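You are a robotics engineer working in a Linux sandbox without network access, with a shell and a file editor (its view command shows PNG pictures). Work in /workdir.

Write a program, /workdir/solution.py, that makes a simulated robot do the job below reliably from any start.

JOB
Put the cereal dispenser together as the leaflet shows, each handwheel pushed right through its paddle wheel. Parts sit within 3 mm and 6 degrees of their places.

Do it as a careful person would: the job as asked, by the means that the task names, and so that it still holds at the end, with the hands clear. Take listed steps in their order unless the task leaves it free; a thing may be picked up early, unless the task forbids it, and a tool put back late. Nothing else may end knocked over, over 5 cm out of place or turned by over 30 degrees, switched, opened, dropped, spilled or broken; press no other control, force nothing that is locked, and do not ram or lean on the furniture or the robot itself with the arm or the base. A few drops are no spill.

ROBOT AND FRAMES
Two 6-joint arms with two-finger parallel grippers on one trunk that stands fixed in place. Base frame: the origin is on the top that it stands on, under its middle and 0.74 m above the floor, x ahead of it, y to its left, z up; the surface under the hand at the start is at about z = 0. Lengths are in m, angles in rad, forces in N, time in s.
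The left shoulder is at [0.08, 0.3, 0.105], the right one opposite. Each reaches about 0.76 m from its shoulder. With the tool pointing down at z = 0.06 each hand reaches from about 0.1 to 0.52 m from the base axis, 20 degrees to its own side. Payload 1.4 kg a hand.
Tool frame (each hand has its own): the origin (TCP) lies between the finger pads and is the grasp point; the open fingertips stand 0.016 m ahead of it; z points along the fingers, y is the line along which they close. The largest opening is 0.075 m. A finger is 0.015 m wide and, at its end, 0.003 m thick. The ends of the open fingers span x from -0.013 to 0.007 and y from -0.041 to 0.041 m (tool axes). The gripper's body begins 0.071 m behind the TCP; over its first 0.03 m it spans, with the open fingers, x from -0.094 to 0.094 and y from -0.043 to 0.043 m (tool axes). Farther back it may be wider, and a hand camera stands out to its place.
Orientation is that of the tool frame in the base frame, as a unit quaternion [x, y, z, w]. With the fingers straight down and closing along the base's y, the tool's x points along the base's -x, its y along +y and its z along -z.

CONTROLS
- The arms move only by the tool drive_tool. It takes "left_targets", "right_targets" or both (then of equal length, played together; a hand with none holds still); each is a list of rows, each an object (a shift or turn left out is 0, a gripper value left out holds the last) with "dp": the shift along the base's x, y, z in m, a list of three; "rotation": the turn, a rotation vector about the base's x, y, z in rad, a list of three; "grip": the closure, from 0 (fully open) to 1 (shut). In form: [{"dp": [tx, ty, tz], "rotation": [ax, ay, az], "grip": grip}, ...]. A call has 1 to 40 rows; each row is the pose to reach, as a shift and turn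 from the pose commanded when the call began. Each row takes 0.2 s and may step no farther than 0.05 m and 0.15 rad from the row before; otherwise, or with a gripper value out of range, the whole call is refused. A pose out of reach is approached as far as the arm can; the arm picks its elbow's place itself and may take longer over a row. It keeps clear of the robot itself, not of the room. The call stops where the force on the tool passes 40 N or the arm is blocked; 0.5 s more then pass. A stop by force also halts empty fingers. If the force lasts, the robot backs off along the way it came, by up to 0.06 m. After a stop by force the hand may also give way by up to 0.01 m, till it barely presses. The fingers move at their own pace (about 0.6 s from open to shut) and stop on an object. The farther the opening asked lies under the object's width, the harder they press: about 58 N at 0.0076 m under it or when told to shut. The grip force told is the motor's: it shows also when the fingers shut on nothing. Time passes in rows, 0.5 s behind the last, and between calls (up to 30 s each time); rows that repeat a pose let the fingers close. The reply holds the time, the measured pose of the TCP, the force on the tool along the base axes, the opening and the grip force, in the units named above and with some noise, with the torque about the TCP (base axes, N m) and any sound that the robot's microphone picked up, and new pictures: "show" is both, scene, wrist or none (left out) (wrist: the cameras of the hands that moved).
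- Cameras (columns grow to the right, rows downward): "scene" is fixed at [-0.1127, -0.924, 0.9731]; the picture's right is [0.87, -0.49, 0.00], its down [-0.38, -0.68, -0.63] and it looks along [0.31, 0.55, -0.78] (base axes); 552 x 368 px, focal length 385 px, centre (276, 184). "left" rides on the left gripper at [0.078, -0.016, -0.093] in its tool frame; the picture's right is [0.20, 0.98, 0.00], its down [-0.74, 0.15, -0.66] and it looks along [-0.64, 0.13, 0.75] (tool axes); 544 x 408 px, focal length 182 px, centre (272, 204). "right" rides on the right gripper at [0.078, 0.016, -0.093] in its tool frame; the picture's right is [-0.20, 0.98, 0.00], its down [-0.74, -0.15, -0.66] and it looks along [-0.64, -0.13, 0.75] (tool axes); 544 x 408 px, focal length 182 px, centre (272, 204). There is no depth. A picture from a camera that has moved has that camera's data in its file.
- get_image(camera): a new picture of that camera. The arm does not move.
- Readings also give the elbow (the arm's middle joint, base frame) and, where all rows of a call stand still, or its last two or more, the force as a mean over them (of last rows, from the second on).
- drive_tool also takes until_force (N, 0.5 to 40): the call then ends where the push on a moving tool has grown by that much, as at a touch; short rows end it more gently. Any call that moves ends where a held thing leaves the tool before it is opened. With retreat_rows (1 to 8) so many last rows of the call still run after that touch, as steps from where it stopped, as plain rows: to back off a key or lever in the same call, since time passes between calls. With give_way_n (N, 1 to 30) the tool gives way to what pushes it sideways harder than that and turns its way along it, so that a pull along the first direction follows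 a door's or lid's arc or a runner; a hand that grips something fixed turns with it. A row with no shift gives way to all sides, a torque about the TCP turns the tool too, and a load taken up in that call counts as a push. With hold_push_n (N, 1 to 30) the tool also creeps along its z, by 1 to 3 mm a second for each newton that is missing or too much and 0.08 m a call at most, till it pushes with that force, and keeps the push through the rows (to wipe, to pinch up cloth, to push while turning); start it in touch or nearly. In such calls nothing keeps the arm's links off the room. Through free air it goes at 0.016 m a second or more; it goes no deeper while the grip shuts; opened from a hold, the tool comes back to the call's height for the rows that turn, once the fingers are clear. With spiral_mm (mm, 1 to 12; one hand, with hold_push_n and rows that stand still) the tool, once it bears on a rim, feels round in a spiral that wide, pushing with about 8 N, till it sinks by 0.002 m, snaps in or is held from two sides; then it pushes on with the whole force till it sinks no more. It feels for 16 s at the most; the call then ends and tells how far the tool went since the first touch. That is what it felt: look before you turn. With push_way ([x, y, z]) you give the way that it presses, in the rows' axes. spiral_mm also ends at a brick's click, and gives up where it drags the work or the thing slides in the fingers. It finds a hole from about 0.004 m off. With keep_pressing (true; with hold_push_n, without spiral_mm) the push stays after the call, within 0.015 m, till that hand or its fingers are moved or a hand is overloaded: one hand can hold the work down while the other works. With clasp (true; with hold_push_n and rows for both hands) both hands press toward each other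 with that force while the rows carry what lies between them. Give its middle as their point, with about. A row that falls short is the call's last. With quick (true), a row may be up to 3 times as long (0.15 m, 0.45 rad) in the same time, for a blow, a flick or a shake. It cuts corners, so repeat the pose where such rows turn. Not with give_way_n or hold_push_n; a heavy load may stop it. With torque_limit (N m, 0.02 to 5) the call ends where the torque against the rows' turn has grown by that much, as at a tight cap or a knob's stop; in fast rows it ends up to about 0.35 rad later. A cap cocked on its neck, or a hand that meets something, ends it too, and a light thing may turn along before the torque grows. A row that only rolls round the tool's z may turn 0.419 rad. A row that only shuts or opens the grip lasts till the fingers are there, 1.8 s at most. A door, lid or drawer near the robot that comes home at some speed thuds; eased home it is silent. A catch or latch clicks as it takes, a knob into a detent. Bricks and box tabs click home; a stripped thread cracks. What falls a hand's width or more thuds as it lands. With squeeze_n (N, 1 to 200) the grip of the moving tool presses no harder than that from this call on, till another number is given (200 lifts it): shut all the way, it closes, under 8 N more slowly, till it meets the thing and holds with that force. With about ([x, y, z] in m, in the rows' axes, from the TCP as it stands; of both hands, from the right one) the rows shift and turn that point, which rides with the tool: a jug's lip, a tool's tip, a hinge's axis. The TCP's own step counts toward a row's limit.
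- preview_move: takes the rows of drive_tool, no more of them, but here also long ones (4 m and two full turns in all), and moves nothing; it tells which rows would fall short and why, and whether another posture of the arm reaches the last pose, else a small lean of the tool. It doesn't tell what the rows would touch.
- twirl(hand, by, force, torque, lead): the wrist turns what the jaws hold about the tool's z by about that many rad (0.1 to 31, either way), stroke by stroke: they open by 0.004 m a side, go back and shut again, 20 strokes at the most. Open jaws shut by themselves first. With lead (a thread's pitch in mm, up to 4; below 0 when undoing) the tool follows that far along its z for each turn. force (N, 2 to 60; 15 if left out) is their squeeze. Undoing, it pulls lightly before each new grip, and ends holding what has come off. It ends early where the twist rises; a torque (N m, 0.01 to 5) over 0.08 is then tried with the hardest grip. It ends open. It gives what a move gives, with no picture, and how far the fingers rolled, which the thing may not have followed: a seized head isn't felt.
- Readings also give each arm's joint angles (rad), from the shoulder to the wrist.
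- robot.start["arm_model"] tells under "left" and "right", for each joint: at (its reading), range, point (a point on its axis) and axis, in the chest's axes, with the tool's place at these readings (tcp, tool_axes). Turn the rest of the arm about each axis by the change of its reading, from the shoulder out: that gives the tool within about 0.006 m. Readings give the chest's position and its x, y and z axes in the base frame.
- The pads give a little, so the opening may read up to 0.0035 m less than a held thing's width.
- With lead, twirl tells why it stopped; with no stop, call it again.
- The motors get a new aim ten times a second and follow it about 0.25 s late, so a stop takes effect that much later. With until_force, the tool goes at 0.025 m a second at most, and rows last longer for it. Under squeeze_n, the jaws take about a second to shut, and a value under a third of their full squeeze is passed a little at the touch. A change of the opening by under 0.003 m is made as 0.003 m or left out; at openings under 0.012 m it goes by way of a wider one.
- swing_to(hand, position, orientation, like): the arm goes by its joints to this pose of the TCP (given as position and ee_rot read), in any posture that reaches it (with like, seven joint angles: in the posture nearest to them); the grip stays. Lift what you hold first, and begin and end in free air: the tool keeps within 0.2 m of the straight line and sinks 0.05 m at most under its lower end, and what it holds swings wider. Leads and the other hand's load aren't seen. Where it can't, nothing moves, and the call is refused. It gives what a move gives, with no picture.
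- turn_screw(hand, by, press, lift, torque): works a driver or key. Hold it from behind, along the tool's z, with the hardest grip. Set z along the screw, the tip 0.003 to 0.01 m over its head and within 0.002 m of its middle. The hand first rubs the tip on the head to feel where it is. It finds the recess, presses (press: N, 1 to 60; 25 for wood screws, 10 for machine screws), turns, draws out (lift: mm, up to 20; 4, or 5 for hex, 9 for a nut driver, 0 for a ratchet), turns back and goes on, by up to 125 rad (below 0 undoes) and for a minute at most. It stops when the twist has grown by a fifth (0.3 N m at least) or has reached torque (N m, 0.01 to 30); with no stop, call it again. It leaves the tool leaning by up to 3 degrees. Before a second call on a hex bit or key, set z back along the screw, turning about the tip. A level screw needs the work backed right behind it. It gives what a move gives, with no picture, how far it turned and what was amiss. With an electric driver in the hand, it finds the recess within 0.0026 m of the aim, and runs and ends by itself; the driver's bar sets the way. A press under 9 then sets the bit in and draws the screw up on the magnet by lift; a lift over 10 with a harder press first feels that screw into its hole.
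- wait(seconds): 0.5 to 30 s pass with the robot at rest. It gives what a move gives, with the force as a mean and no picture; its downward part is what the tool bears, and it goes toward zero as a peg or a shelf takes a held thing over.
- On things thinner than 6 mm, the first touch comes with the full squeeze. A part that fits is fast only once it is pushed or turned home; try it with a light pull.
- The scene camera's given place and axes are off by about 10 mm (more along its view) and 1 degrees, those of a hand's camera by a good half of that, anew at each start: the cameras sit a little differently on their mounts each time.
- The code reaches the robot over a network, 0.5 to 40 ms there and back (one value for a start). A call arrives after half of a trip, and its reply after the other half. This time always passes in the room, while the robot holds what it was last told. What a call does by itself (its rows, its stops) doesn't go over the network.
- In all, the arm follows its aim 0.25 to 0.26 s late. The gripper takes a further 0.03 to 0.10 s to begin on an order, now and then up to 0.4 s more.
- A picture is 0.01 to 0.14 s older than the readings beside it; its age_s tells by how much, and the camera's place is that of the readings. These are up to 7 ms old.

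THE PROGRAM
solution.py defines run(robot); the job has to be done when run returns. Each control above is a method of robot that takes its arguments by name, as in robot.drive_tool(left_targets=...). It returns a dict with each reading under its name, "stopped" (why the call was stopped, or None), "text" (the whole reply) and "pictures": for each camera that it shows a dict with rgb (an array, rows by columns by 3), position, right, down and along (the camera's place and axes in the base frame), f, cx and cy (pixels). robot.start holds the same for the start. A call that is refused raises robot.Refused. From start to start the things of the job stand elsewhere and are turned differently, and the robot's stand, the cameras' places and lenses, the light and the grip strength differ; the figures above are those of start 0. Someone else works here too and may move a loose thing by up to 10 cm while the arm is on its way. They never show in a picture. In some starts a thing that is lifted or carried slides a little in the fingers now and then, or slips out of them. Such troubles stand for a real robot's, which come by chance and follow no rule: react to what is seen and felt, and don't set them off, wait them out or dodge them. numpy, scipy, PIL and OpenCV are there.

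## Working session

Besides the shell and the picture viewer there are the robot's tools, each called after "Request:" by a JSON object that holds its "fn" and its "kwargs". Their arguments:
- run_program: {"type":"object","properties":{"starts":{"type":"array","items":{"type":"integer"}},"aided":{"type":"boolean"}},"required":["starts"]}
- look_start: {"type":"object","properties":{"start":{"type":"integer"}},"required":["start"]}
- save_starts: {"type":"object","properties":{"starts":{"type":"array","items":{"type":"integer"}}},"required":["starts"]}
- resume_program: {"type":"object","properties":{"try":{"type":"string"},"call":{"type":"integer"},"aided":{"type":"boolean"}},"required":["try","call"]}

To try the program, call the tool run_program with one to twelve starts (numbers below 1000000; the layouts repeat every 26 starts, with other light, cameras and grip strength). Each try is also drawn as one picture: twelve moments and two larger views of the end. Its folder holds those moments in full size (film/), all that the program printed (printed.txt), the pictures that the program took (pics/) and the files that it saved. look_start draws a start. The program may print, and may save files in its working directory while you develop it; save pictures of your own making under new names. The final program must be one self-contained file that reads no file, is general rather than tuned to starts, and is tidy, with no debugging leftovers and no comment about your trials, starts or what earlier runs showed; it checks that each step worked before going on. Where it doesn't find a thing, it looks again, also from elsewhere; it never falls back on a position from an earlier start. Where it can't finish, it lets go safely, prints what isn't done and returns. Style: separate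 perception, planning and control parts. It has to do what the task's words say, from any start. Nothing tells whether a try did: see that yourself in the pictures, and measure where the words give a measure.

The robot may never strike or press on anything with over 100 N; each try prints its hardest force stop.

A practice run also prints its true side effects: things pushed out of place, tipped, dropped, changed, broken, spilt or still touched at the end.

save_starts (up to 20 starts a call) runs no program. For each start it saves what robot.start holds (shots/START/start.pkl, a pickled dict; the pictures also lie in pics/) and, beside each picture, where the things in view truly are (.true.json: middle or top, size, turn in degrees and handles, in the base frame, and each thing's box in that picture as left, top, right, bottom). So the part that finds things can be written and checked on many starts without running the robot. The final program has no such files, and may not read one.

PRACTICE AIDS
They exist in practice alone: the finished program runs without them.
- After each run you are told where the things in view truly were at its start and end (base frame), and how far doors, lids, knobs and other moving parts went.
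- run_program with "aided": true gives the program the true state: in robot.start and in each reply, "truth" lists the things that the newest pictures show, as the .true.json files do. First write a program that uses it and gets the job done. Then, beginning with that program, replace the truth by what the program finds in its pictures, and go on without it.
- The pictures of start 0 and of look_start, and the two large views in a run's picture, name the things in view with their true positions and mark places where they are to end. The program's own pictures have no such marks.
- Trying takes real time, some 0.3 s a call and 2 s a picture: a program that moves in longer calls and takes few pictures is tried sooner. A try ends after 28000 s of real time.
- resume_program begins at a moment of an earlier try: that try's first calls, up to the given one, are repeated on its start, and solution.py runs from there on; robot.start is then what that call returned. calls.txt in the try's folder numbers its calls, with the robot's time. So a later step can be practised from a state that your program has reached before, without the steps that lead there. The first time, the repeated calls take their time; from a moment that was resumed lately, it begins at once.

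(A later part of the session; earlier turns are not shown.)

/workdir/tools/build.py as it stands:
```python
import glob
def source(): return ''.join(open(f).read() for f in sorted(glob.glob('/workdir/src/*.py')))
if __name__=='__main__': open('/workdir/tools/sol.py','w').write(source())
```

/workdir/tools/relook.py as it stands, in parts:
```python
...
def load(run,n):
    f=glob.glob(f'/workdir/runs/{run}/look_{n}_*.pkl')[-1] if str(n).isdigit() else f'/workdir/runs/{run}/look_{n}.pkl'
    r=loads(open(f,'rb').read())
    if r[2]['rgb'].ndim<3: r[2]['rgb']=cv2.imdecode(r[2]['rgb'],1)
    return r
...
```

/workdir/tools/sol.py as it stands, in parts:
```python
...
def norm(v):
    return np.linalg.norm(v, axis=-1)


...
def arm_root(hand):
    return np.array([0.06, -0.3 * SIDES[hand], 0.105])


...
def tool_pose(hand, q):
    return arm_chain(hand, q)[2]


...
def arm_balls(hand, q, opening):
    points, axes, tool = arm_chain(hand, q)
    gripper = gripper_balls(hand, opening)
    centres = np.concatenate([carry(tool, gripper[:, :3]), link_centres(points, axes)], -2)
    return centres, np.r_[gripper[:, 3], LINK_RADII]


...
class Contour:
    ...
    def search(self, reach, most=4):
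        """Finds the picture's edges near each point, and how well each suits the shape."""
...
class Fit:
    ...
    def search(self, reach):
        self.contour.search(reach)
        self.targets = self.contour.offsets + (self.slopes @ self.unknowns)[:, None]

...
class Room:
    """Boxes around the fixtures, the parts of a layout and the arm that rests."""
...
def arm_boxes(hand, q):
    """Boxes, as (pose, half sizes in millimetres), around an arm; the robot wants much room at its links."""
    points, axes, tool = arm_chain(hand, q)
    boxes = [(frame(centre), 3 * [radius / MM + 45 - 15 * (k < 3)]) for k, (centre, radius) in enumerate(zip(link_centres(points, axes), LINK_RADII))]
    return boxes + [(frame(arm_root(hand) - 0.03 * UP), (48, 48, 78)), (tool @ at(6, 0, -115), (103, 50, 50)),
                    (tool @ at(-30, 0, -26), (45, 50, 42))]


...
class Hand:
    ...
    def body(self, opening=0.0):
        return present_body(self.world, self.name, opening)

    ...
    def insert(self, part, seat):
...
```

```bash
cd /workdir; cat src/m_control.py src/n_handle.py
```

```text
# ======================================================================================
# Control: moving an arm and its fingers
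# ======================================================================================

TREMOR = np.array([1.3, 1.0, -1.0, 1.0, 1.0, 1.0])
ROW_SHIFT, ROW_TURN, MOST_ROWS, STOP_GAP, LIGHTENING = 0.048, 0.145, 40, 1.2 * DEG, 3.0


class Trouble(Exception):
    """Something did not work as planned; the gravity tells how much that speaks against trying it the same way again."""

    gravity = 1.8


class Change(Trouble):
    """A thing has moved or slipped, so the plan no longer holds."""

    gravity = 0.6


class Cramped(Trouble):
    """A row came too near the robot itself, or a joint's stop."""


class DeadEnd(Exception):
    """The job cannot be finished."""


def dead_bands(q):
    """How far each joint's aim has to lead before it moves; shoulder and elbow stick more as they bear more."""
    upper = UPPER_ARM * np.sin(q[..., 1])
    fore = (rot_y(q[..., 1] + q[..., 2] - np.pi / 2) @ FOREARM)[..., 0]
    bands = np.zeros(q.shape) + [0.4, 0.45, 0.75, 1.42, 1.0, 0.78]
    bands[..., 1] += np.abs(4.5 * upper + 3.0 * fore + 0.1)
    bands[..., 2] += np.abs(2.1 * fore)
    return bands * DEG


def paced(q, durations):
    """Resamples postures so that each step lasts one row; the durations of the given steps are in rows."""
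    clock = np.r_[0, np.cumsum(durations + 1e-9)]
    ticks = np.linspace(0, clock[-1], int(np.ceil(clock[-1])) + 1)[1:]
    return np.stack([np.interp(ticks, clock, joint) for joint in q.T], 1)


class Arm:
    """Drives one arm to true poses. Its aim is the posture last commanded, as the motors read it."""

    def __init__(self, robot, world, hand):
        self.robot, self.world, self.hand, self.tool = robot, world, hand, world.tools[hand]
        self.aim, self.reply, self.vigour = self.tool.q.copy(), robot.start, np.ones(6)

    def send(self, rows, grip=None):
        base, poses = tool_pose(self.hand, self.aim), tool_pose(self.hand, rows)
        targets = [{"dp": (pose[:3, 3] - base[:3, 3]).tolist(), "rotation": rot_log(pose[:3, :3] @ base[:3, :3].T).tolist()}
                   for pose in poses]
        if grip is not None:
            targets[0]["grip"] = float(np.clip(1 - grip / WIDEST, 0, 1))
        try:
            self.reply = self.robot.drive_tool(**{self.hand + "_targets": targets})
        except self.robot.Refused as refusal:
            raise Trouble(f"a move was refused: {refusal}") from refusal
        self.world.note(self.reply)
        self.aim = self.tool.q.copy()
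        if "thud" in self.reply["text"]:
            self.world.hear_fall()
        if self.reply["stopped"]:
            raise Trouble(f"the {self.hand} arm {self.reply['stopped']}")
        if "short by" in self.reply["text"]:
            raise Cramped(f"the {self.hand} arm does not reach there")
        self.aim = rows[-1].copy()

    def readings_for(self, pose):
        """The joints' readings for a true pose. Where a joint is at its stop, the tool leans rather than leave its place."""
        q, error = joints_for(self.hand, pose) - self.tool.misreading(), self.tool.misreading()
        free = (q > LOWER + STOP_GAP) & (q < UPPER - STOP_GAP)
        q = np.clip(q, LOWER + STOP_GAP, UPPER - STOP_GAP)
        for _ in range(0 if free.all() else 4):
            reached, weights = tool_pose(self.hand, q + error), 1 / spread(1, 3)
            slopes = jacobian(self.hand, q + error, reached)[:, free] * weights[:, None]
            q[free] += np.linalg.lstsq(slopes, offset(reached, pose) * weights, rcond=1e-3)[0]
        return q

    def drive(self, rows, grip=None):
        """Runs through postures, as the motors read them, with more rows where a step is too long."""
        steps, rows = [], np.clip(rows, LOWER + STOP_GAP, UPPER - STOP_GAP)
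        for a, b in zip([self.aim, *rows], rows):
            poses = tool_pose(self.hand, np.array([a, b]))
            count = int(max(apart(*poses) / ROW_SHIFT, angle_between(*poses) / ROW_TURN)) + 1
            steps += list(np.linspace(a, b, count + 1)[1:])
        for chunk in np.array_split(np.array(steps), (len(steps) - 1) // MOST_ROWS + 1):
            self.send(chunk, grip)

    def trembling(self, rows, tail, strength=1.0):
        """Adds the small to and fro that frees the joints from their friction, dying away over the tail."""
        sizes = strength * np.r_[np.full(len(rows), 1.65), np.linspace(1.95, 1.05, tail), 0]
        rows = np.concatenate([rows, np.repeat(rows[-1:], tail + 1, 0)])
        return rows + (sizes * (-1) ** np.arange(len(rows)))[:, None] * TREMOR * self.vigour * dead_bands(rows)

    def learn_from_rest(self):
        """In free air and after a tremor the arm should rest where it is aimed; a joint that stuck needs more vigour."""
        errors = self.tool.q - self.aim
        self.vigour = np.clip(self.vigour + 0.15 * ramp(np.abs(errors), 0.25 * DEG, 0.5 * DEG) - 0.03, 0.95, 1.35)
        self.aim += errors * (0.6 + 0.35 * ramp(np.abs(errors), 1 * DEG, 2.5 * DEG))

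    def travel(self, path, body, grip=None, settle=False):
        """Follows true postures, slower where little room is left and toward the ends."""
        q = dense(path, 0.006)
        poses = tool_pose(self.hand, q)
        turns_by = angle_between(poses[1:], poses[:-1])
        strides = np.maximum(apart(poses[1:], poses[:-1]), 0.2 * turns_by)
        gone = np.cumsum(strides)
        speeds = np.minimum(np.clip(0.8 * body.clearance(q[1:]), 0.011, 0.04), 0.01 + 0.6 * np.minimum(gone, gone[-1] - gone))
        rows = paced(q, np.maximum(strides / speeds, np.maximum(turns_by, np.abs(np.diff(q, axis=0)).max(1)) / 0.125))
        lead = 0.8 * dead_bands(rows) * np.tanh(np.diff(rows, axis=0, prepend=q[:1]) / 0.006)
        rows = rows - self.tool.misreading()
        self.drive(np.concatenate([rows + lead, self.trembling(rows[-1:], 7) if settle else rows[-1:] + lead[-1:]]), grip)
        self.aim = np.clip(self.aim, self.tool.q - 3 * DEG, self.tool.q + 3 * DEG)
        if settle:
            self.learn_from_rest()

    def glide(self, targets, step=4 * MM, tail=8, free=True):
        """Moves the tool straight through true poses, freed from friction."""
        poses = [self.tool.pose()]
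        for target in targets:
            start = poses[-1]
            count = int(max(apart(start, target), 0.12 * angle_between(start, target)) / step) + 1
            poses += [blend(start, target, share) for share in np.linspace(0, 1, count + 1)[1:]]
        rows = np.array([self.readings_for(pose) for pose in poses[1:]])
        lead = 0.2 * dead_bands(rows) * np.tanh(np.diff(rows, axis=0, prepend=self.tool.q[None]) / 0.006)
        lead[-1] = 0
        try:
            self.drive(self.trembling(rows + lead, tail))
        except Cramped:
            self.drive(self.trembling(rows[np.argmin(norm(rows - self.aim)):], tail, 0.45))
        if free:
            if apart(self.tool.pose(), poses[-1]) > 6 * MM and norm(self.reply[self.hand + "_contact_force"]) > 12:
                raise Trouble(f"the {self.hand} hand has met something")
            self.learn_from_rest()

    def sweep(self, poses):
        """Leads the tool through true poses that lie close together, one for each row."""
        self.drive(self.trembling(joints_for(self.hand, poses) - self.tool.misreading(), 2))

    def haul(self, path):
        """Moves the tool along true poses against a drag, aiming ahead by what the soft joints give, and lifting a little."""
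        lead, rise, k = np.zeros(6), 0.0, 0
        for _ in range(len(path) + 18):
            self.drive(np.linspace(self.aim, self.readings_for(shifted(path[k], rise * UP)) + lead, 4)[1:])
            force, behind = self.reply[self.hand + "_contact_force"], apart(self.tool.pose(), path[k])
            lead = np.clip(lead + 0.8 * (self.readings_for(path[k]) - self.tool.q), -30 * DEG, 30 * DEG)
            rise += 0.6 * MM * (force[2] + LIGHTENING)
            if (k == len(path) - 1 and behind < 5 * MM) or norm(force) > 30:
                break
            k = min(k + (behind < 0.012), len(path) - 1)

    def relax(self):
        count = int(np.abs(self.aim - self.tool.q).max() / (3 * DEG)) + 1
        self.drive(np.linspace(self.aim, self.tool.q, count + 1)[1:])

    def grip(self, opening):
        self.send(self.aim[None], opening)


# ======================================================================================
# Control: taking a part, putting it in its place and checking that it is there
# ======================================================================================

PRESS = 2.5 * MM


class Hand:
    """One arm, guided by the eyes."""

    def __init__(self, robot, world, eyes, name):
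        self.world, self.eyes, self.name = world, eyes, name
        self.arm, self.tool = Arm(robot, world, name), world.tools[name]
        self.gripped = None

    def look(self, watched=()):
        return self.eyes.look(self.name, watched)

    def body(self, opening=0.0):
        return present_body(self.world, self.name, opening)

    def go(self, goal, grip=None, settle=False, short=0.0):
        """Goes to a tool pose, or stops that far short of it. Tells whether there was a way to go."""
        body = self.body(grip or 0.0)
        path = Route(body, self.tool.joints(), joints_for(self.name, goal)).find()
        if path is None:
            raise Trouble(f"the {self.name} arm finds no clear way")
        path = dense(path, 0.01)
        count = np.flatnonzero(apart(tool_pose(self.name, path), goal) >= short).max(initial=0)
        if count:
            self.arm.travel(path[:count + 1], body, grip, settle)
        return count > 0

    def park(self):
        if np.abs(self.tool.joints() - PARKED[self.name]).max() > 8 * DEG:
            self.go(tool_pose(self.name, PARKED[self.name]))

    def rise(self):
        """Goes straight up from the start, over everything that stands on the table."""
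        start = self.tool.pose()
        outward = unit((start[:3, 3] - arm_root(self.name)) * [1, 1, 0])
        pitched = rot_exp(np.cross(outward, UP) * 22 * DEG) @ start[:3, :3]
        poses = np.array([start, shifted(start, 0.015 * UP), frame(start[:3, 3] + 0.1 * UP - 0.04 * outward, pitched)])
        self.arm.travel(joints_for(self.name, poses), self.body())

    def withdraw(self, shift):
        self.arm.glide([shifted(self.tool.pose(), shift)], step=5 * MM, tail=3, free=False)

    def confirm(self, part, expected):
        """Makes sure that a part still lies where the plan has it. Tells whether it showed."""
        sight = self.look([part])
        if part.misses or not part.known:
            raise Change(f"the {part.name} is not where it was")
        part.relabel(part.pose(), expected)
        if apart(part.pose(), expected) > 0.012 or angle_between(part.pose(), expected) > 10 * DEG:
            raise Change(f"the {part.name} has moved")
        return part in sight.fits

    def approach(self, part, hold):
        """Brings the open hand over a part, with a look from a safe distance on the way."""
        relative = inverse(hold.place.pose) @ hold.tool
        hover = lambda: shifted(part.pose() @ relative, hold.back)
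        shown = self.go(hover(), hold.grasp.opening, short=0.08) and self.confirm(part, hold.place.pose)
        self.go(hover(), hold.grasp.opening, settle=True)
        for _ in range(3):
            if not (self.confirm(part, hold.place.pose) or shown):
                raise Trouble(f"the {part.name} does not show from above")
            if apart(self.tool.pose(), hover()) < 6 * MM:
                break
            self.arm.glide([hover()])
        return hover(), part.pose() @ relative

    def close_on(self, part, hover, target, grasp):
        self.arm.glide([hover, target], step=5 * MM)
        if apart(self.tool.pose(), target) > 1.5 * MM:
            self.arm.glide([target])
        self.arm.grip(0.0)
        if abs(self.tool.opening + 1.2 * MM - grasp.width) > 4 * MM or self.tool.opening < 0.4 * grasp.width:
            raise Trouble(f"the fingers did not close on the {part.name} as they should")

    def take(self, part, hold):
        hover, target = self.approach(part, hold)
        try:
            self.close_on(part, hover, target, hold.grasp)
        except Trouble:
            self.arm.relax()
            self.arm.grip(hold.grasp.opening)
            self.withdraw(hover[:3, 3] - self.tool.pose()[:3, 3])
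            raise
        variants = part.kind.symmetries @ hold.grasp.pose
        actual = inverse(part.pose()) @ self.tool.pose()
        nominal = variants[np.argmin(angle_between(variants, actual) + 10 * apart(variants, actual))]
        grasp = nudged(nominal, offset(nominal, actual) * [1, 0, 1, 0, 1, 0])
        part.put(self.tool, inverse(grasp), spread((2, 0.7, 2), (1.5, 3, 1.5)))
        part.grasp, self.gripped = hold.grasp, self.tool.opening
        self.withdraw(hold.place.way)
        self.watch_held(part)

    def watch_held(self, part, others=()):
        """Sees how a part sits in the fingers now, and whether some others have moved. Tells what showed."""
        part.loosen(spread((0.5, 0.2, 0.5), (0.3, 0.6, 0.3)))
        sight = self.look([part, *others])
        if part.misses == 1:
            sight = self.look([part, *others])
        if self.is_empty():
            raise Change(f"the {part.name} has slipped out of the fingers")
        return sight.fits

    def is_empty(self):
        return self.tool.opening < max(self.gripped - 5 * MM, 0.4 * self.gripped)

    def carry_near(self, part, place):
        """Carries a part toward its place, and makes sure from a safe distance that nothing has moved there."""
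        supports = [(support, support.pose()) for support in place.supports]
        if self.go(shifted(place.pose, place.way) @ inverse(part.local), short=0.11):
            self.eyes.look("scene")
            self.watch_held(part, place.supports[-1:])
        if any(not support.known or apart(support.pose(), pose) > 0.015 for support, pose in supports):
            raise Change("the stand has moved")

    def vantage(self, part, seat):
        """A tool pose near the front of a seat from which its supports show past the held part, and whether they will."""
        front, body = seat.pose_at(norm(seat.way)) @ inverse(part.local), self.body()
        draws = np.random.default_rng(0).uniform(-1, 1, (2, 120, 3))
        tilts = Rotation.from_rotvec(draws[0] * np.linspace(-0.3, 0.55, 120).clip(0)[:, None]).as_matrix()
        poses = frame(front[:3, 3] + draws[1] * [0.065, 0.065, 0.02] + 0.035 * UP, tilts @ front[:3, :3])
        q = joints_for(self.name, poses)
        poses = poses[(body.spare(q) > 0.1) & (body.clearance(q) > 0.02)]
        shown = np.array([self.eyes.would_show(self.name, pose, seat.place().supports).sum() for pose in poses])
        for k in np.argsort(1500 * apart(poses, front) + 200 * angle_between(poses, front) - 80 * np.sqrt(np.minimum(shown, 200) / 30)):
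            if Route(body, *joints_for(self.name, np.array([poses[k], front]))).is_straight(0.01):
                return poses[k], shown[k] > 60
        return front, False

    def align(self, part, seat):
        """Brings a held part right in front of its seat, looking and correcting in turn, and asking less each time."""
        for slack in np.geomspace(1, 3.5, 14) * MM:
            ready = seat.depth + 0.02 * part.kind.radius + 2 * slack
            self.arm.glide([seat.pose_at(ready) @ inverse(part.local)])
            across, along = seat.misfit(ready)
            if across < slack and abs(along) < 2 * slack:
                self.watch_held(part)
                if part.misses > 1:
                    raise Trouble(f"it does not show how the {part.name} sits in the fingers")
                across, along = seat.misfit(ready)
                if across < 1.2 * slack and abs(along) < 3 * slack:
                    return
        raise Trouble(f"the {part.name} does not come in line with its place")

    def feel(self, part, seat, aside, gap, feels, snug):
        """Moves a held part on till that gap is left, feeling round where it bears on a rim."""
        target = lambda beyond: shifted(seat.pose_at(gap or -beyond), aside * (gap > 0))
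        self.arm.glide([target(PRESS) @ inverse(part.local)], step=2 * MM, tail=5, free=False)
        for inner, (outer, beyond) in zip([1 * MM, *feels[:, 0]], feels):
            if seat.misfit(gap)[1] < snug:
                break
            self.arm.sweep(seat.spiral(target(beyond), inner, outer) @ inverse(part.local))

    def press(self, part, seat, aside, gap, feels, snug, enough):
        """Feels a held part in till that gap is left. Tells if it got there."""
        self.feel(part, seat, aside, gap, feels, snug)
        self.watch_held(part)
        return seat.misfit(gap)[1] < enough

    def feed(self, part, seat, aside, gap):
        """Feels a shaft into its chute till that gap is left. Tells the gap that is left, and how far the chute has tipped."""
        self.feel(part, seat, aside, gap, seat.feels, seat.snug)
        seat.support.part.tip(CHUTE_HEEL)
        self.watch_held(part)
        return seat.misfit(0.0)[1], seat.support.part.settle()

    def thread(self, part, seat):
        """Feeds a shaft in a little at a time, as a miss would push the chute over, and then most of the way home."""
        aside, gap = seat.next_aim(), seat.depth
        while gap > seat.depth - 8 * MM:
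            before, (gap, tilt) = gap, self.feed(part, seat, aside, gap - 7 * MM)
            if gap > before - 1.6 * MM or tilt > 4 * DEG or seat.upset():
                return False
        return self.feed(part, seat, aside, 0.0)[0] < seat.slack and not seat.upset()

    def nest(self, part, seat):
        """Sets a part between low rails: its far corner first, well inside, then against the rails, the held wall last."""
        half, hand = np.abs(part.kind.skin).max(0)[:2] / MM, inverse(part.local)[:2, 3] / MM
        sides, held = np.where(hand < 0, 1, -1), np.abs(hand) > 0.8 * half
        corner = at(*sides * half)
        for outward, height, rise in ((-4 - held, 11, 8), (-4 - held, -1.5, 8), (4.5, -1, 8), (4, -1, 5 * held), (1 + 2.5 * held, -1, -4 * held)):
            slopes = sides * rise / (2 * half)
            tipped = corner @ at(*sides * outward, height, rot_x(-slopes[1]) @ rot_y(slopes[0])) @ inverse(corner)
            self.arm.glide([seat.pose() @ tipped @ inverse(part.local)], step=2 * MM, tail=2, free=False)
        self.watch_held(part)
        across, along = seat.misfit(0.0)
        return along < seat.snug or (along < seat.slack and across < seat.snug)

    def engage(self, part, seat):
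        """Takes a part from right in front of its seat into it."""
        if seat.railed or seat.sideways:
            return (self.nest if seat.railed else self.thread)(part, seat)
        aside = seat.next_aim() + seat.lead * self.tool.pose()[:3, 2] * [1, 1, 0]
        past_rim, home = seat.stages()
        if not (self.press(part, seat, aside, *past_rim) and self.press(part, seat, aside, *home)):
            return False
        across, along = seat.misfit(0.0)
        return (along < seat.snug + 1 * MM and across < 4.5 * MM) or self.press(part, seat, aside, *home)

    def insert(self, part, seat):
        front, supports = lambda: seat.pose_at(norm(seat.way)) @ inverse(part.local), seat.place().supports
        vantage, in_sight = self.vantage(part, seat)
        self.go(vantage)
        if not any(seen.seated() or seen in supports for seen in self.watch_held(part, supports[-1:])) and in_sight:
            raise Trouble(f"the place for the {part.name} does not show")
        self.go(front(), settle=True)
        for _ in range(len(SHAFT_AIMS) if seat.sideways else 4):
            self.align(part, seat)
            if seat.upset():
                break
            if self.engage(part, seat):
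                return
            self.withdraw((seat.depth + 3 * MM - seat.misfit(0.0)[1]) * seat.direction())
        seat.support.part.suspect = seat.upset() or not self.world.bears(seat.support.part)
        self.arm.glide([front()], tail=3)
        raise Trouble(f"the {part.name} does not go in")

    def centre(self, part, seat):
        """Draws the parts under a seated one back to the middle of their play, from where the handwheels pushed them."""
        if seat.shallow and not seat.railed:
            middle = shifted(seat.pose_at(-1 * MM), -seat.off_centre())
            self.arm.glide([middle @ at(y=-1.0) @ inverse(part.local)], tail=6, free=False)

    def set_down(self, part, place):
        tool = lambda shift: shifted(place.pose, shift) @ inverse(part.local)
        self.go(tool(place.way), settle=True)
        self.watch_held(part)
        for beyond in (1.5 * MM, 7 * MM):
            self.arm.glide([tool(-beyond * UP)], step=3 * MM, tail=4, free=False)
            if (part.pose() - place.pose)[2, 3] < 6 * MM:
                return
        self.withdraw(place.way)
        raise Trouble(f"the {part.name} does not come down on the table")

    def slide(self, part, place):
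        """Draws a heavy part over the table."""
        start = part.kind.level(part.pose())
        count = int(max(apart(start, place.pose), part.kind.radius * angle_between(start, place.pose)) / 0.01) + 1
        self.arm.haul([blend(start, place.pose, k / count) @ inverse(start) @ self.tool.pose() for k in range(1, count + 1)])
        part.loosen(spread((3, 1, 3), (2, 6, 2)))
        self.watch_held(part)

    def let_go(self, part, seat):
        self.arm.relax()
        self.arm.grip(part.grasp.release())
        if seat:
            part.sit(seat.support.part, seat.local, seat.play)
        else:
            part.lay(part.kind.level(part.pose()), 5, 4)

    def push_home(self, seat, holding, beyond):
        """Pushes with the fingers on a handwheel's knob, leaning as in that tool pose and aiming that far beyond its seat."""
        touch = touching(self.name, seat, holding)
        clear, pushed = (shifted(touch, gap * seat.direction()) for gap in (RUN_UP + max(seat.misfit(0.0)[1], 0), -beyond))
        self.arm.glide([clear], tail=4)
        self.arm.grip(PUSH_OPENING)
        self.arm.glide([pushed], step=2.5 * MM, tail=5, free=False)
        self.arm.glide([clear], tail=2, free=False)
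        seat.part.sit(seat.support.part, seat.local, seat.play)

    def push_again(self, seat, touch):
        """Comes back to a seated handwheel and pushes it while it stands out; lightly at first, to keep its chute centred."""
        relative = inverse(seat.pose()) @ touch
        self.go(shifted(touch, STAND_OFF * seat.direction()), PUSH_OPENING, settle=True)
        for beyond, enough in np.array([(-1.5, 2.3), (1, 2.8), (4, 3.2)]) * MM:
            seat.part.loosen(spread((0, 3, 0), 0))
            shown = seat.part in self.look([seat.part]).fits
            chute_out = np.clip(seat.off_centre() @ seat.direction(), 0, 1.5 * MM)
            if shown and seat.misfit(0.0)[1] + chute_out < enough:
                break
            self.push_home(seat, seat.pose() @ relative, beyond + chute_out)
            self.withdraw((STAND_OFF - RUN_UP) * seat.direction())

    def nudge(self, seat, path):
        """Pushes a seated part about with the fingertips, along a path in its axes. Tells whether it then showed."""
        self.go(seat.pose() @ path[0], PUSH_OPENING, settle=True)
        self.look([seat.part])
        for poses in np.split(path[1:], [2, 4]):
            self.arm.glide(seat.pose() @ poses, step=5 * MM, tail=4, free=False)
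        seat.part.sit(seat.support.part, seat.local, seat.play)
        return seat.part in self.look([seat.part]).fits

    def put(self, part, hold, seat):
        """Brings a held part to its place and lets go. Tells whether it then showed."""
        if seat:
            self.carry_near(part, hold.place)
            self.insert(part, seat)
            self.centre(part, seat)
        elif hold.place.way.any():
            self.carry_near(part, hold.place)
            self.set_down(part, hold.place)
        else:
            self.slide(part, hold.place)
        left = seat and max(seat.misfit(0.0)[1] - 5 * MM, 0)
        self.let_go(part, seat)
        if seat and seat.sideways:
            self.push_home(seat, self.tool.pose(), 8 * MM - left)
            self.arm.grip(part.grasp.release())
        self.withdraw(hold.back)
        return part in self.look([part]).fits
```

```bash
cd /workdir; export OMP_NUM_THREADS=1 OPENBLAS_NUM_THREADS=1; python3 - <<'E'
import pickle,collections,re
o=pickle.load(open('runs/093_start406/body.pkl','rb'))
c=collections.Counter(re.sub(r'[\d.]+','#',x[-1]) for x in o)
for k,v in c.most_common(): print(v,k[:400])
for x in o:
    if 'every' not in x[-1]: print(x[0],x[-1][:400]); break
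E
```

```text
921 every row is in reach
14 left hand would fall short: row # (row #: the arm would meet the robot's body; short by # m and # rad; no clear posture reaches the last pose from here)
13 left hand would fall short: row #, # (row #: the arm would meet the robot's body; short by # m and # rad; no clear posture reaches the last pose from here)
11 right hand would fall short: row #, # (row #: the arm would meet the robot's body; short by # m and # rad; no clear posture reaches the last pose from here)
10 right hand would fall short: row # (row #: the arm would meet the robot's body; short by # m and # rad; no clear posture reaches the last pose from here; it does with the tool turned by [-#, #, #] rad about the base axes)
10 left hand would fall short: row # (row #: the arm would meet the robot's body; short by # m and # rad; no clear posture reaches the last pose from here; it does with the tool turned by [-#, #, -#] rad about the base axes)
8 left hand would fall short: row # (row #: the arm would meet the robot's body; short by # m and # rad; no clear posture reaches the last pose from here; it does with the tool turned by [#, #, -#] rad about the base axes)
7 right hand would fall short: row # (row #: the arm would meet the robot's body; short by # m and # rad; no clear posture reaches the last pose from here; it does with the tool turned by [-#, #, -#] rad about the base axes)
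7 right hand would fall short: row #, #, # (row #: the arm would meet the robot's body; short by # m and # rad; no clear posture reaches the last pose from here)
6 right hand would fall short: row #, # (row #: the arm would meet the other arm; short by # m and # rad; no clear posture reaches the last pose from here; it does with the tool turned by [#, #, #] rad about the base axes)
6 right hand would fall short: row # (row #: the arm would meet the robot's body; short by # m and # rad; no clear posture reaches the last pose from here)
6 left hand would fall short: row #, # (row #: the arm would meet the robot's body; short by # m and # rad; no clear posture reaches the last pose from here; it does with the tool turned by [-#, #, -#] rad about the base axes)
5 right hand would fall short: row # (row #: the arm would meet the robot's body; short by # m and # rad; no clear posture reaches the last pose from here; it does with the tool turned by [-#, -#, -#] rad about the base axes)
5 left hand would fall short: row #, #, # (row #: the arm would meet the robot's body; short by # m and # rad; no clear posture reaches the last pose from here)
4 right hand would fall short: row #, # (row #: the arm would meet the robot's body; short by # m and # rad; no clear posture reaches the last pose from here; it does with the tool turned by [-#, #, -#] rad about the base axes)
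4 right hand would fall short: row # (row #: the arm would meet the robot's body; short by # m and # rad; no clear posture reaches the last pose from here; it does with the tool turned by [#, #, #] rad about the base axes)
4 left hand would fall short: row # (row #: the arm would meet the robot's body; short by # m and # rad; no clear posture reaches the last pose from here; it does with the tool turned by [-#, #, #] rad about the base axes)
3 left hand would fall short: row # (row #: the arm would meet the robot's body; short by # m and # rad; no clear posture reaches the last pose from here; it does with the tool turned by [#, #, #] rad about the base axes)
2 right hand would fall short: row #, # (row #: the arm would meet the robot's body; short by # m and # rad; no clear posture reaches the last pose from here; it does with the tool turned by [-#, #, #] rad about the base axes)
2 right hand would fall short: row #, #, # (row #: the arm would meet the other arm; short by # m and # rad; no clear posture reaches the last pose from here; it does with the tool turned by [#, -#, #] rad about the base axes)
2 right hand would fall short: row #, # (row #: the arm would meet the other arm; short by # m and # rad; no clear posture reaches the last pose from here; it does with the tool turned by [#, -#, -#] rad about the base axes)
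2 right hand would fall short: row #, #, # (row #: the arm would meet the robot's body; short by # m and # rad; no clear posture reaches the last pose from here; it does with the tool turned by [-#, #, #] rad about the base axes)
2 right hand would fall short: row #, #, # (row #: the arm would meet the robot's body; short by # m and # rad; no clear posture reaches the last pose from here; it does with the tool turned by [#, #, #] rad about the base axes)
2 right hand would fall short: row #, #, #, #, #, # (row #: the arm would meet the other arm; short by # m and # rad; another posture of the arm reaches the last pose)
2 right hand would fall short: row #, # (row #: the arm would meet the robot's body; short by # m and # rad; no clear posture reaches the last pose from here; it does with the tool turned by [-#, -#, -#] rad about the base axes)
2 right hand would fall short: row #, #, #, #, # (row #: the arm would meet the other arm; short by # m and # rad; no clear posture reaches the last pose from here; it does with the tool turned by [#, #, #] rad about the base axes)
2 left hand would fall short: row # (row #: the arm would meet the robot's body; short by # m and # rad; no clear posture reaches the last pose from here; it does with the tool turned by [-#, -#, #] rad about the base axes)
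2 left hand would fall short: row #, #, # (row #: the arm would meet the other arm; short by # m and # rad; no clear posture reaches the last pose from here)
2 left hand would fall short: row #, #, #, # (row #: the arm would meet the robot's body; short by # m and # rad; no clear posture reaches the last pose from here; it does with the tool turned by [-#, #, -#] rad about the base axes)
2 left hand would fall short: row #, #, # (row #: the arm would meet the robot's body; short by # m and # rad; no clear posture reaches the last pose from here; it does with the tool turned by [-#, #, -#] rad about the base axes)
1 right hand would fall short: row #, # (row #: the arm would meet the other arm; short by # m and # rad; another posture of the arm reaches the last pose)
1 right hand would fall short: row #, # (row #: the arm would meet the robot's body; short by # m and # rad; no clear posture reaches the last pose from here; it does with the tool turned by [#, -#, #] rad about the base axes)
1 right hand would fall short: row # (row #: the arm would meet the other arm; short by # m and # rad; no clear posture reaches the last pose from here; it does with the tool turned by [#, -#, -#] rad about the base axes)
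1 right hand would fall short: row #, #, # (row #: the arm would meet the robot's body; short by # m and # rad; no clear posture reaches the last pose from here; it does with the tool turned by [-#, -#, -#] rad about the base axes)
1 right hand would fall short: row #, #, #, # (row #: the arm would meet the robot's body; short by # m and # rad; no clear posture reaches the last pose from here; it does with the tool turned by [#, #, #] rad about the base axes)
1 right hand would fall short: row #, #, #, # (row #: the arm would meet the other arm; short by # m and # rad; no clear posture reaches the last pose from here; it does with the tool turned by [#, #, -#] rad about the base axes)
1 right hand would fall short: row #, #, #, #, #, # (row #: the arm would meet the other arm; short by # m and # rad; no clear posture reaches the last pose from here)
1 right hand would fall short: row #, #, #, # (row #: the arm would meet the robot's body; short by # m and # rad; no clear posture reaches the last pose from here; it does with the tool turned by [-#, #, -#] rad about the base axes)
1 right hand would fall short: row # (row #: the arm would meet the robot's body; short by # m and # rad; no clear posture reaches the last pose from here; it does with the tool turned by [#, -#, #] rad about the base axes)
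1 right hand would fall short: row # (row #: the arm would meet the other arm; short by # m and # rad; another posture of the arm reaches the last pose)
1 right hand would fall short: row #, #, #, # (row #: the arm would meet the robot's body; short by # m and # rad; no clear posture reaches the last pose from here)
1 right hand would fall short: row #, #, # (row #: the arm would meet the other arm; short by # m and # rad; no clear posture reaches the last pose from here)
1 right hand would fall short: row #, # (row #: the arm would meet the other arm; short by # m and # rad; no clear posture reaches the last pose from here; it does with the tool turned by [-#, #, #] rad about the base axes)
1 right hand would fall short: row #, # (row #: the arm would meet the robot's body; short by # m and # rad; no clear posture reaches the last pose from here; it does with the tool turned by [#, #, #] rad about the base axes)
1 right hand would fall short: row #, #, # (row #: the arm would meet the robot's body; short by # m and # rad; no clear posture reaches the last pose from here; it does with the tool turned by [-#, #, -#] rad about the base axes)
1 right hand would fall short: row # (row #: the arm would meet the other arm; short by # m and # rad; no clear posture reaches the last pose from here; it does with the tool turned by [-#, #, #] rad about the base axes)
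1 right hand would fall short: row #, #, #, #, # (row #: the arm would meet the robot's body; short by # m and # rad; no clear posture reaches the last pose from here; it does with the tool turned by [#, #, #] rad about the base axes)
1 right hand would fall short: row #, #, #, # (row #: the arm would meet the other arm; short by # m and # rad; no clear posture reaches the last pose from here; it does with the tool turned by [#, -#, #] rad about the base axes)
1 right hand would fall short: row #, #, # (row #: the arm would meet the other arm; short by # m and # rad; no clear posture reaches the last pose from here; it does with the tool turned by [#, #, #] rad about the base axes)
1 right hand would fall short: row #, #, #, # (row #: the arm would meet the robot's body; short by # m and # rad; no clear posture reaches the last pose from here; it does with the tool turned by [-#, -#, -#] rad about the base axes)
1 right hand would fall short: row #, #, #, #, # (row #: the arm would meet the other arm; short by # m and # rad; no clear posture reaches the last pose from here; it does with the tool turned by [#, -#, #] rad about the base axes)
1 left hand would fall short: row #, #, # (row #: the arm would meet the robot's body; short by # m and # rad; no clear posture reaches the last pose from here; it does with the tool turned by [#, #, -#] rad about the base axes)
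1 left hand would fall short: row #, #, # (row #: the arm would meet the robot's body; short by # m and # rad; no clear posture reaches the last pose from here; it does with the tool turned by [-#, #, #] rad about the base axes)
1 left hand would fall short: row #, # (row #: the arm would meet the robot's body; short by # m and # rad; no clear posture reaches the last pose from here; it does with the tool turned by [#, #, -#] rad about the base axes)
1 left hand would fall short: row # (row #: the arm would meet the other arm; short by # m and # rad; no clear posture reaches the last pose from here; it does with the tool turned by [-#, #, -#] rad about the base axes)
1 left hand would fall short: row # (row #: the arm would meet the robot's body; short by # m and # rad; no clear posture reaches the last pose from here; it does with the tool turned by [#, -#, #] rad about the base axes)
1 left hand would fall short: row #, #, #, # (row #: the arm would meet the other arm; short by # m and # rad; no clear posture reaches the last pose from here)
1 left hand would fall short: row #, #, #, # (row #: the arm would meet the robot's body; short by # m and # rad; no clear posture reaches the last pose from here; it does with the tool turned by [#, #, #] rad about the base axes)
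1 left hand would fall short: row # (row #: the arm would meet the other arm; short by # m and # rad; no clear posture reaches the last pose from here; it does with the tool turned by [-#, -#, -#] rad about the base axes)
1 left hand would fall short: row #, # (row #: the arm would meet the robot's body; short by # m and # rad; no clear posture reaches the last pose from here; it does with the tool turned by [#, #, #] rad about the base axes)
1 left hand would fall short: row #, #, #, # (row #: the arm would meet the robot's body; short by # m and # rad; no clear posture reaches the last pose from here)
1 left hand would fall short: row #, # (row #: the arm would meet the robot's body; short by # m and # rad; another posture of the arm reaches the last pose)
right right hand would fall short: row 11, 12 (row 11: the arm would meet the other arm; short by 0.005 m and 0.017 rad; no clear posture reaches the last pose from here; it does with the tool turned by [0.122, 0.175, 0.14] rad about the base axes)
```

```bash
cd /workdir; export OMP_NUM_THREADS=1 OPENBLAS_NUM_THREADS=1; python3 tools/build.py; grep -n "def present_body" -A14 src/k_plan.py; grep -n "PARKED" src/*.py | head; cat > tools/body_an.py <<'E'
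import sys,pickle,re; sys.path.insert(0,'/workdir/tools')
from sol import *
o=pickle.load(open('/workdir/runs/093_start406/body.pkl','rb'))
S=[]
for name,a,q,qo,t in o:
    rows=np.linspace(a,q,13)[1:]
    m=re.search(r'\(row (\d+): the arm would meet the (\S+ \S+);',t)
    if m:
        k=int(m.group(1))-1; short=float(re.search(r'short by ([\d.]+) m',t).group(1))
        for r in rows[max(k-3,0):k]: S.append((name,r,qo,'ok',0))
        S.append((name,rows[k],qo,m.group(2),short))
    else:
        assert 'every' in t,t
        for r in rows[-3:]: S.append((name,r,qo,'ok',0))
def gaps(name,q,qo,op=0.075):
    c,r=arm_balls(name,q,op)
    fx=Room({},[]).gaps(c)-r
    oa=Room({},arm_boxes('left' if name=='right' else 'right',qo),fixed=False).gaps(c)-r
    return c,r,fx,oa
if __name__=='__main__':
  for name,q,qo,why,short in S:
    if why=='ok': continue
    c,r,fx,oa=gaps(name,q,qo)
    if min(fx.min(),oa.min())>0.002:
        print(name,why,'short %.0f'%(short*1e3),'fx %.0f @%d'%(fx.min()*1e3,fx.argmin()),np.round(c[fx.argmin()]*1e3),'oa %.0f @%d'%(oa.min()*1e3,oa.argmin()),np.round(c[oa.argmin()]*1e3),'tcp',np.round(tool_pose(name,q)[:3,3]*1e3))
E
python3 tools/body_an.py
```

```text
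216:def present_body(world, hand, opening=0.0):
217-    """An arm, with what it holds, in the room as it is now."""
218-    tool, idle = world.tools[hand], world.tools[other(hand)]
219-    room = Room(world.layout(), world.rests + arm_boxes(idle.hand, idle.joints()))
220-    load = [carry(part.local, part.kind.skin) for part in world.known() if part.parent is tool]
221-    return Body(tool, room, max(opening, tool.opening), *load)
222-
223-
224-class Planner:
225-    def __init__(self, world):
226-        self.world, self.seats = world, leaflet_seats(world)
227-        self.stand = self.seats[0].support.part
228-        self.site = self.reviewed = None
229-
230-    def open_seats(self):
src/k_plan.py:202:PARKED = {"left": posture("left", 65 * DEG, np.array(0.25), np.array(0.23), 25 * DEG),
src/k_plan.py:234:        return Room(layout, self.world.rests + arm_boxes(other(hand), PARKED[other(hand)]))
src/k_plan.py:276:            if Route(body, PARKED[body.hand], front).find(rounds=1) is not None:
src/k_plan.py:321:        fixed = [box for hand in SIDES for box in arm_boxes(hand, PARKED[hand])]
src/k_plan.py:501:                and Route(empty, PARKED[tool.hand], joints(move.take, move.take.back)).find(rounds=1) is not None)
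src/k_plan.py:525:        body = Body(tool, Room(world.layout(), arm_boxes(other(hand), PARKED[other(hand)])), WIDEST)
src/n_handle.py:37:        if np.abs(self.tool.joints() - PARKED[self.name]).max() > 8 * DEG:
src/n_handle.py:38:            self.go(tool_pose(self.name, PARKED[self.name]))
right robot's body short 5 fx 12 @0 [103. 214.  33.] oa 7 @53 [ 99. 175. 213.] tcp [ 95. 174.  33.]
right robot's body short 17 fx 31 @1 [ 62. 208.  54.] oa 19 @10 [ 88. 203. 117.] tcp [ 61. 167.  59.]
left robot's body short 10 fx 19 @0 [ 112. -235.   34.] oa 6 @13 [  93. -228.  150.] tcp [  96. -197.   37.]
left robot's body short 4 fx 20 @4 [ 116. -202.   33.] oa 4 @53 [  74. -206.  198.] tcp [ 121. -159.   25.]
left robot's body short 3 fx 3 @49 [ 37. -20. 330.] oa 22 @53 [  25. -185.  227.] tcp [  99. -169.   64.]
left robot's body short 16 fx 7 @14 [ 104. -223.   24.] oa 4 @53 [  97. -205.  207.] tcp [  94. -183.   29.]
left robot's body short 13 fx 36 @48 [ 70.  19. 352.] oa 5 @53 [  78. -199.  242.] tcp [  60. -189.   62.]
```

```bash
cd /workdir; export OMP_NUM_THREADS=1 OPENBLAS_NUM_THREADS=1; cat > /tmp/b2.py <<'E'
import sys; sys.path.insert(0,'/workdir/tools')
from body_an import *
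import collections
res=[]
for name,q,qo,why,short in S:
    c,r,fx,oa=gaps(name,q,qo,0.05)
    oth='left' if name=='right' else 'right'
    foot=norm(np.maximum(np.abs(c-(arm_root(oth)+FOOT_OFFSET)*[1,1,0])-FOOT_HALF,0))-r
    res.append((why,short,fx.min(),oa.min(),foot.min(),fx.argmin(),foot.argmin(),c[fx.argmin()],c[foot.argmin()]))
print('fails with model clear:')
for x in res:
    if x[0]!='ok' and min(x[2],x[3])>-0.005: print(x[0],np.round(np.array(x[1:5])*1e3),x[5:7],np.round(x[7]*1e3),np.round(x[8]*1e3))
print('ok with least foot gap')
for x in sorted([x for x in res if x[0]=='ok'],key=lambda x:x[4])[:12]: print(np.round(np.array(x[1:5])*1e3),x[5:7],np.round(x[8]*1e3))
print('ok with least fx gap')
for x in sorted([x for x in res if x[0]=='ok'],key=lambda x:x[2])[:12]: print(np.round(np.array(x[1:5])*1e3),x[5:7],np.round(x[7]*1e3))
print('body fails by fixture')
for x in sorted([x for x in res if 'body' in x[0] and x[4]>0.012],key=lambda x:-x[2]-x[1])[:25]: print(np.round(np.array(x[1:5])*1e3),x[5:7],np.round(x[7]*1e3))
E
python3 /tmp/b2.py
```

```text
fails with model clear:
robot's body [ 5.  7.  7. -4.] (np.int64(0), np.int64(5)) [101. 203.  29.] [ 97. 198.  54.]
robot's body [17. 29. 24. -4.] (np.int64(1), np.int64(4)) [ 61. 195.  51.] [ 79. 194.  61.]
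robot's body [ 5. 12. -1. -3.] (np.int64(49), np.int64(3)) [ 46.   3. 329.] [ 92. 200.  62.]
robot's body [19. 25.  6. -4.] (np.int64(1), np.int64(3)) [ 83. 205.  48.] [ 81. 199.  58.]
robot's body [ 12.  -3. 956. 107.] (np.int64(17), np.int64(11)) [48. 18. 43.] [108.  74.  86.]
robot's body [10. 12. 17. -0.] (np.int64(0), np.int64(4)) [ 106. -225.   31.] [ 100. -224.   55.]
robot's body [  7.  -4. 956. 114.] (np.int64(52), np.int64(1)) [ 36. -27. 244.] [104. -76.  78.]
robot's body [21.  8. 12. -6.] (np.int64(16), np.int64(20)) [ 101. -205.   30.] [  82. -196.   45.]
robot's body [ 4. 19.  4. -9.] (np.int64(6), np.int64(9)) [ 104. -192.   41.] [  90. -196.   61.]
robot's body [17.  4. -1. -6.] (np.int64(16), np.int64(20)) [  96. -196.   26.] [  83. -198.   48.]
robot's body [ 22.  -4. 956. 125.] (np.int64(3), np.int64(42)) [43. -3. 49.] [ 54. -86. 165.]
robot's body [ 3.  3. 22. -3.] (np.int64(49), np.int64(2)) [ 37. -20. 330.] [  86. -195.   59.]
robot's body [16.  3.  4. -7.] (np.int64(14), np.int64(21)) [ 101. -211.   21.] [  97. -209.   64.]
robot's body [13. 33.  5. -3.] (np.int64(14), np.int64(16)) [  61. -219.   55.] [  72. -216.   62.]
robot's body [24. 12. 10. -6.] (np.int64(15), np.int64(19)) [  82. -205.   35.] [  82. -200.   60.]
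robot's body [11. 19. -5. -6.] (np.int64(48), np.int64(9)) [ 53.  -2. 322.] [  83. -233.   65.]
ok with least foot gap
[ 0. 16. 48. -5.] (np.int64(52), np.int64(42)) [ 44. 174.  53.]
[ 0. 26.  6. -5.] (np.int64(16), np.int64(20)) [  97. -197.   58.]
[ 0. 27. 15. -4.] (np.int64(15), np.int64(17)) [  92. -195.   60.]
[ 0. 24. 39. -3.] (np.int64(42), np.int64(42)) [ 54. 172.  57.]
[  0.  39. -16.  -2.] (np.int64(0), np.int64(0)) [ 80. 209.  62.]
[ 0. 30.  8. -2.] (np.int64(15), np.int64(16)) [  92. -190.   56.]
[ 0. -0.  5. -2.] (np.int64(49), np.int64(20)) [100. 211.  62.]
[ 0.  8. -3. -2.] (np.int64(48), np.int64(22)) [  82. -184.   58.]
[  0.  24. -14.  -1.] (np.int64(49), np.int64(12)) [ 96. 198.  74.]
[ 0. 23.  1. -1.] (np.int64(15), np.int64(20)) [ 100. -197.   64.]
[  0.  21. -13.  -1.] (np.int64(48), np.int64(20)) [  94. -186.   57.]
[ 0. 41. 16. -1.] (np.int64(1), np.int64(0)) [ 94. 195.  64.]
ok with least fx gap
[  0. -40. 956. 189.] (np.int64(52), np.int64(9)) [-19.  26. 322.]
[  0. -40. 956. 148.] (np.int64(52), np.int64(1)) [ -9.  29. 323.]
[  0. -40. 956. 151.] (np.int64(52), np.int64(1)) [-28.  17. 314.]
[  0. -40.  64.  93.] (np.int64(52), np.int64(15)) [ -8.  22. 258.]
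[  0. -40. 956. 154.] (np.int64(52), np.int64(1)) [ -6. -22. 310.]
[  0. -40. 956. 112.] (np.int64(52), np.int64(1)) [ -3. -21. 262.]
[  0. -40. 956. 195.] (np.int64(52), np.int64(15)) [ -3. -30. 337.]
[  0. -40. 956. 150.] (np.int64(52), np.int64(23)) [  0. -28. 276.]
[  0. -39.  58. 115.] (np.int64(52), np.int64(15)) [-17.  31. 273.]
[  0. -38. 956. 131.] (np.int64(51), np.int64(27)) [-10.  26. 323.]
[  0. -38.  28. 101.] (np.int64(51), np.int64(15)) [  0. -27. 368.]
[  0. -37.  20.  79.] (np.int64(51), np.int64(1)) [ -5.  31. 324.]
body fails by fixture
[ 22.  -4. 956. 125.] (np.int64(3), np.int64(42)) [43. -3. 49.]
[ 29. -13. 956. 138.] (np.int64(42), np.int64(14)) [  9. -21. 144.]
[ 19.  -7. 956. 105.] (np.int64(21), np.int64(12)) [50.  2. 71.]
[ 17.  -7. 956. 139.] (np.int64(36), np.int64(2)) [  9.  10. 153.]
[ 12.  -3. 956. 107.] (np.int64(17), np.int64(11)) [48. 18. 43.]
[ 20. -13.  43.  79.] (np.int64(10), np.int64(24)) [45. 29. 96.]
[ 23. -16. 956.  73.] (np.int64(36), np.int64(24)) [-18.  27. 112.]
[ 23. -16. 956.  96.] (np.int64(30), np.int64(27)) [ 28. -12.  95.]
[ 22. -16. 956. 146.] (np.int64(36), np.int64(20)) [-11.   1. 183.]
[ 17. -13. 956.  87.] (np.int64(12), np.int64(14)) [ 31.  19. 105.]
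[  7.  -4. 956. 114.] (np.int64(52), np.int64(1)) [ 36. -27. 244.]
[ 25. -22.  72.  68.] (np.int64(42), np.int64(13)) [ -6. -17. 143.]
[ 12.  -9. 956. 106.] (np.int64(8), np.int64(27)) [45.  7. 90.]
[  9.  -6. 956. 156.] (np.int64(24), np.int64(27)) [ 55.  10. 103.]
[ 17. -16. 956. 146.] (np.int64(36), np.int64(15)) [ -1.  -4. 198.]
[ 23. -22. 956. 113.] (np.int64(42), np.int64(26)) [-62. -30. 104.]
[ 12. -12.  40.  46.] (np.int64(42), np.int64(27)) [ 10.   0. 138.]
[  9.  -9. 956. 105.] (np.int64(23), np.int64(13)) [ 43. -21. 109.]
[ 10. -10. 956. 111.] (np.int64(42), np.int64(23)) [ 17.  -5. 122.]
[ 14. -15. 956.  56.] (np.int64(30), np.int64(13)) [ 27. -37. 111.]
[ 7. -9. 60. 73.] (np.int64(22), np.int64(13)) [ 38. -28.  91.]
[ 14. -17.  33. 102.] (np.int64(42), np.int64(12)) [  5.  19. 129.]
[  5.  -8. 956. 148.] (np.int64(33), np.int64(13)) [  8. -29. 183.]
[ 19. -22. 956.  94.] (np.int64(42), np.int64(9)) [25. -2. 85.]
[ 19. -22. 956. 151.] (np.int64(42), np.int64(21)) [ 17.  21. 106.]
```

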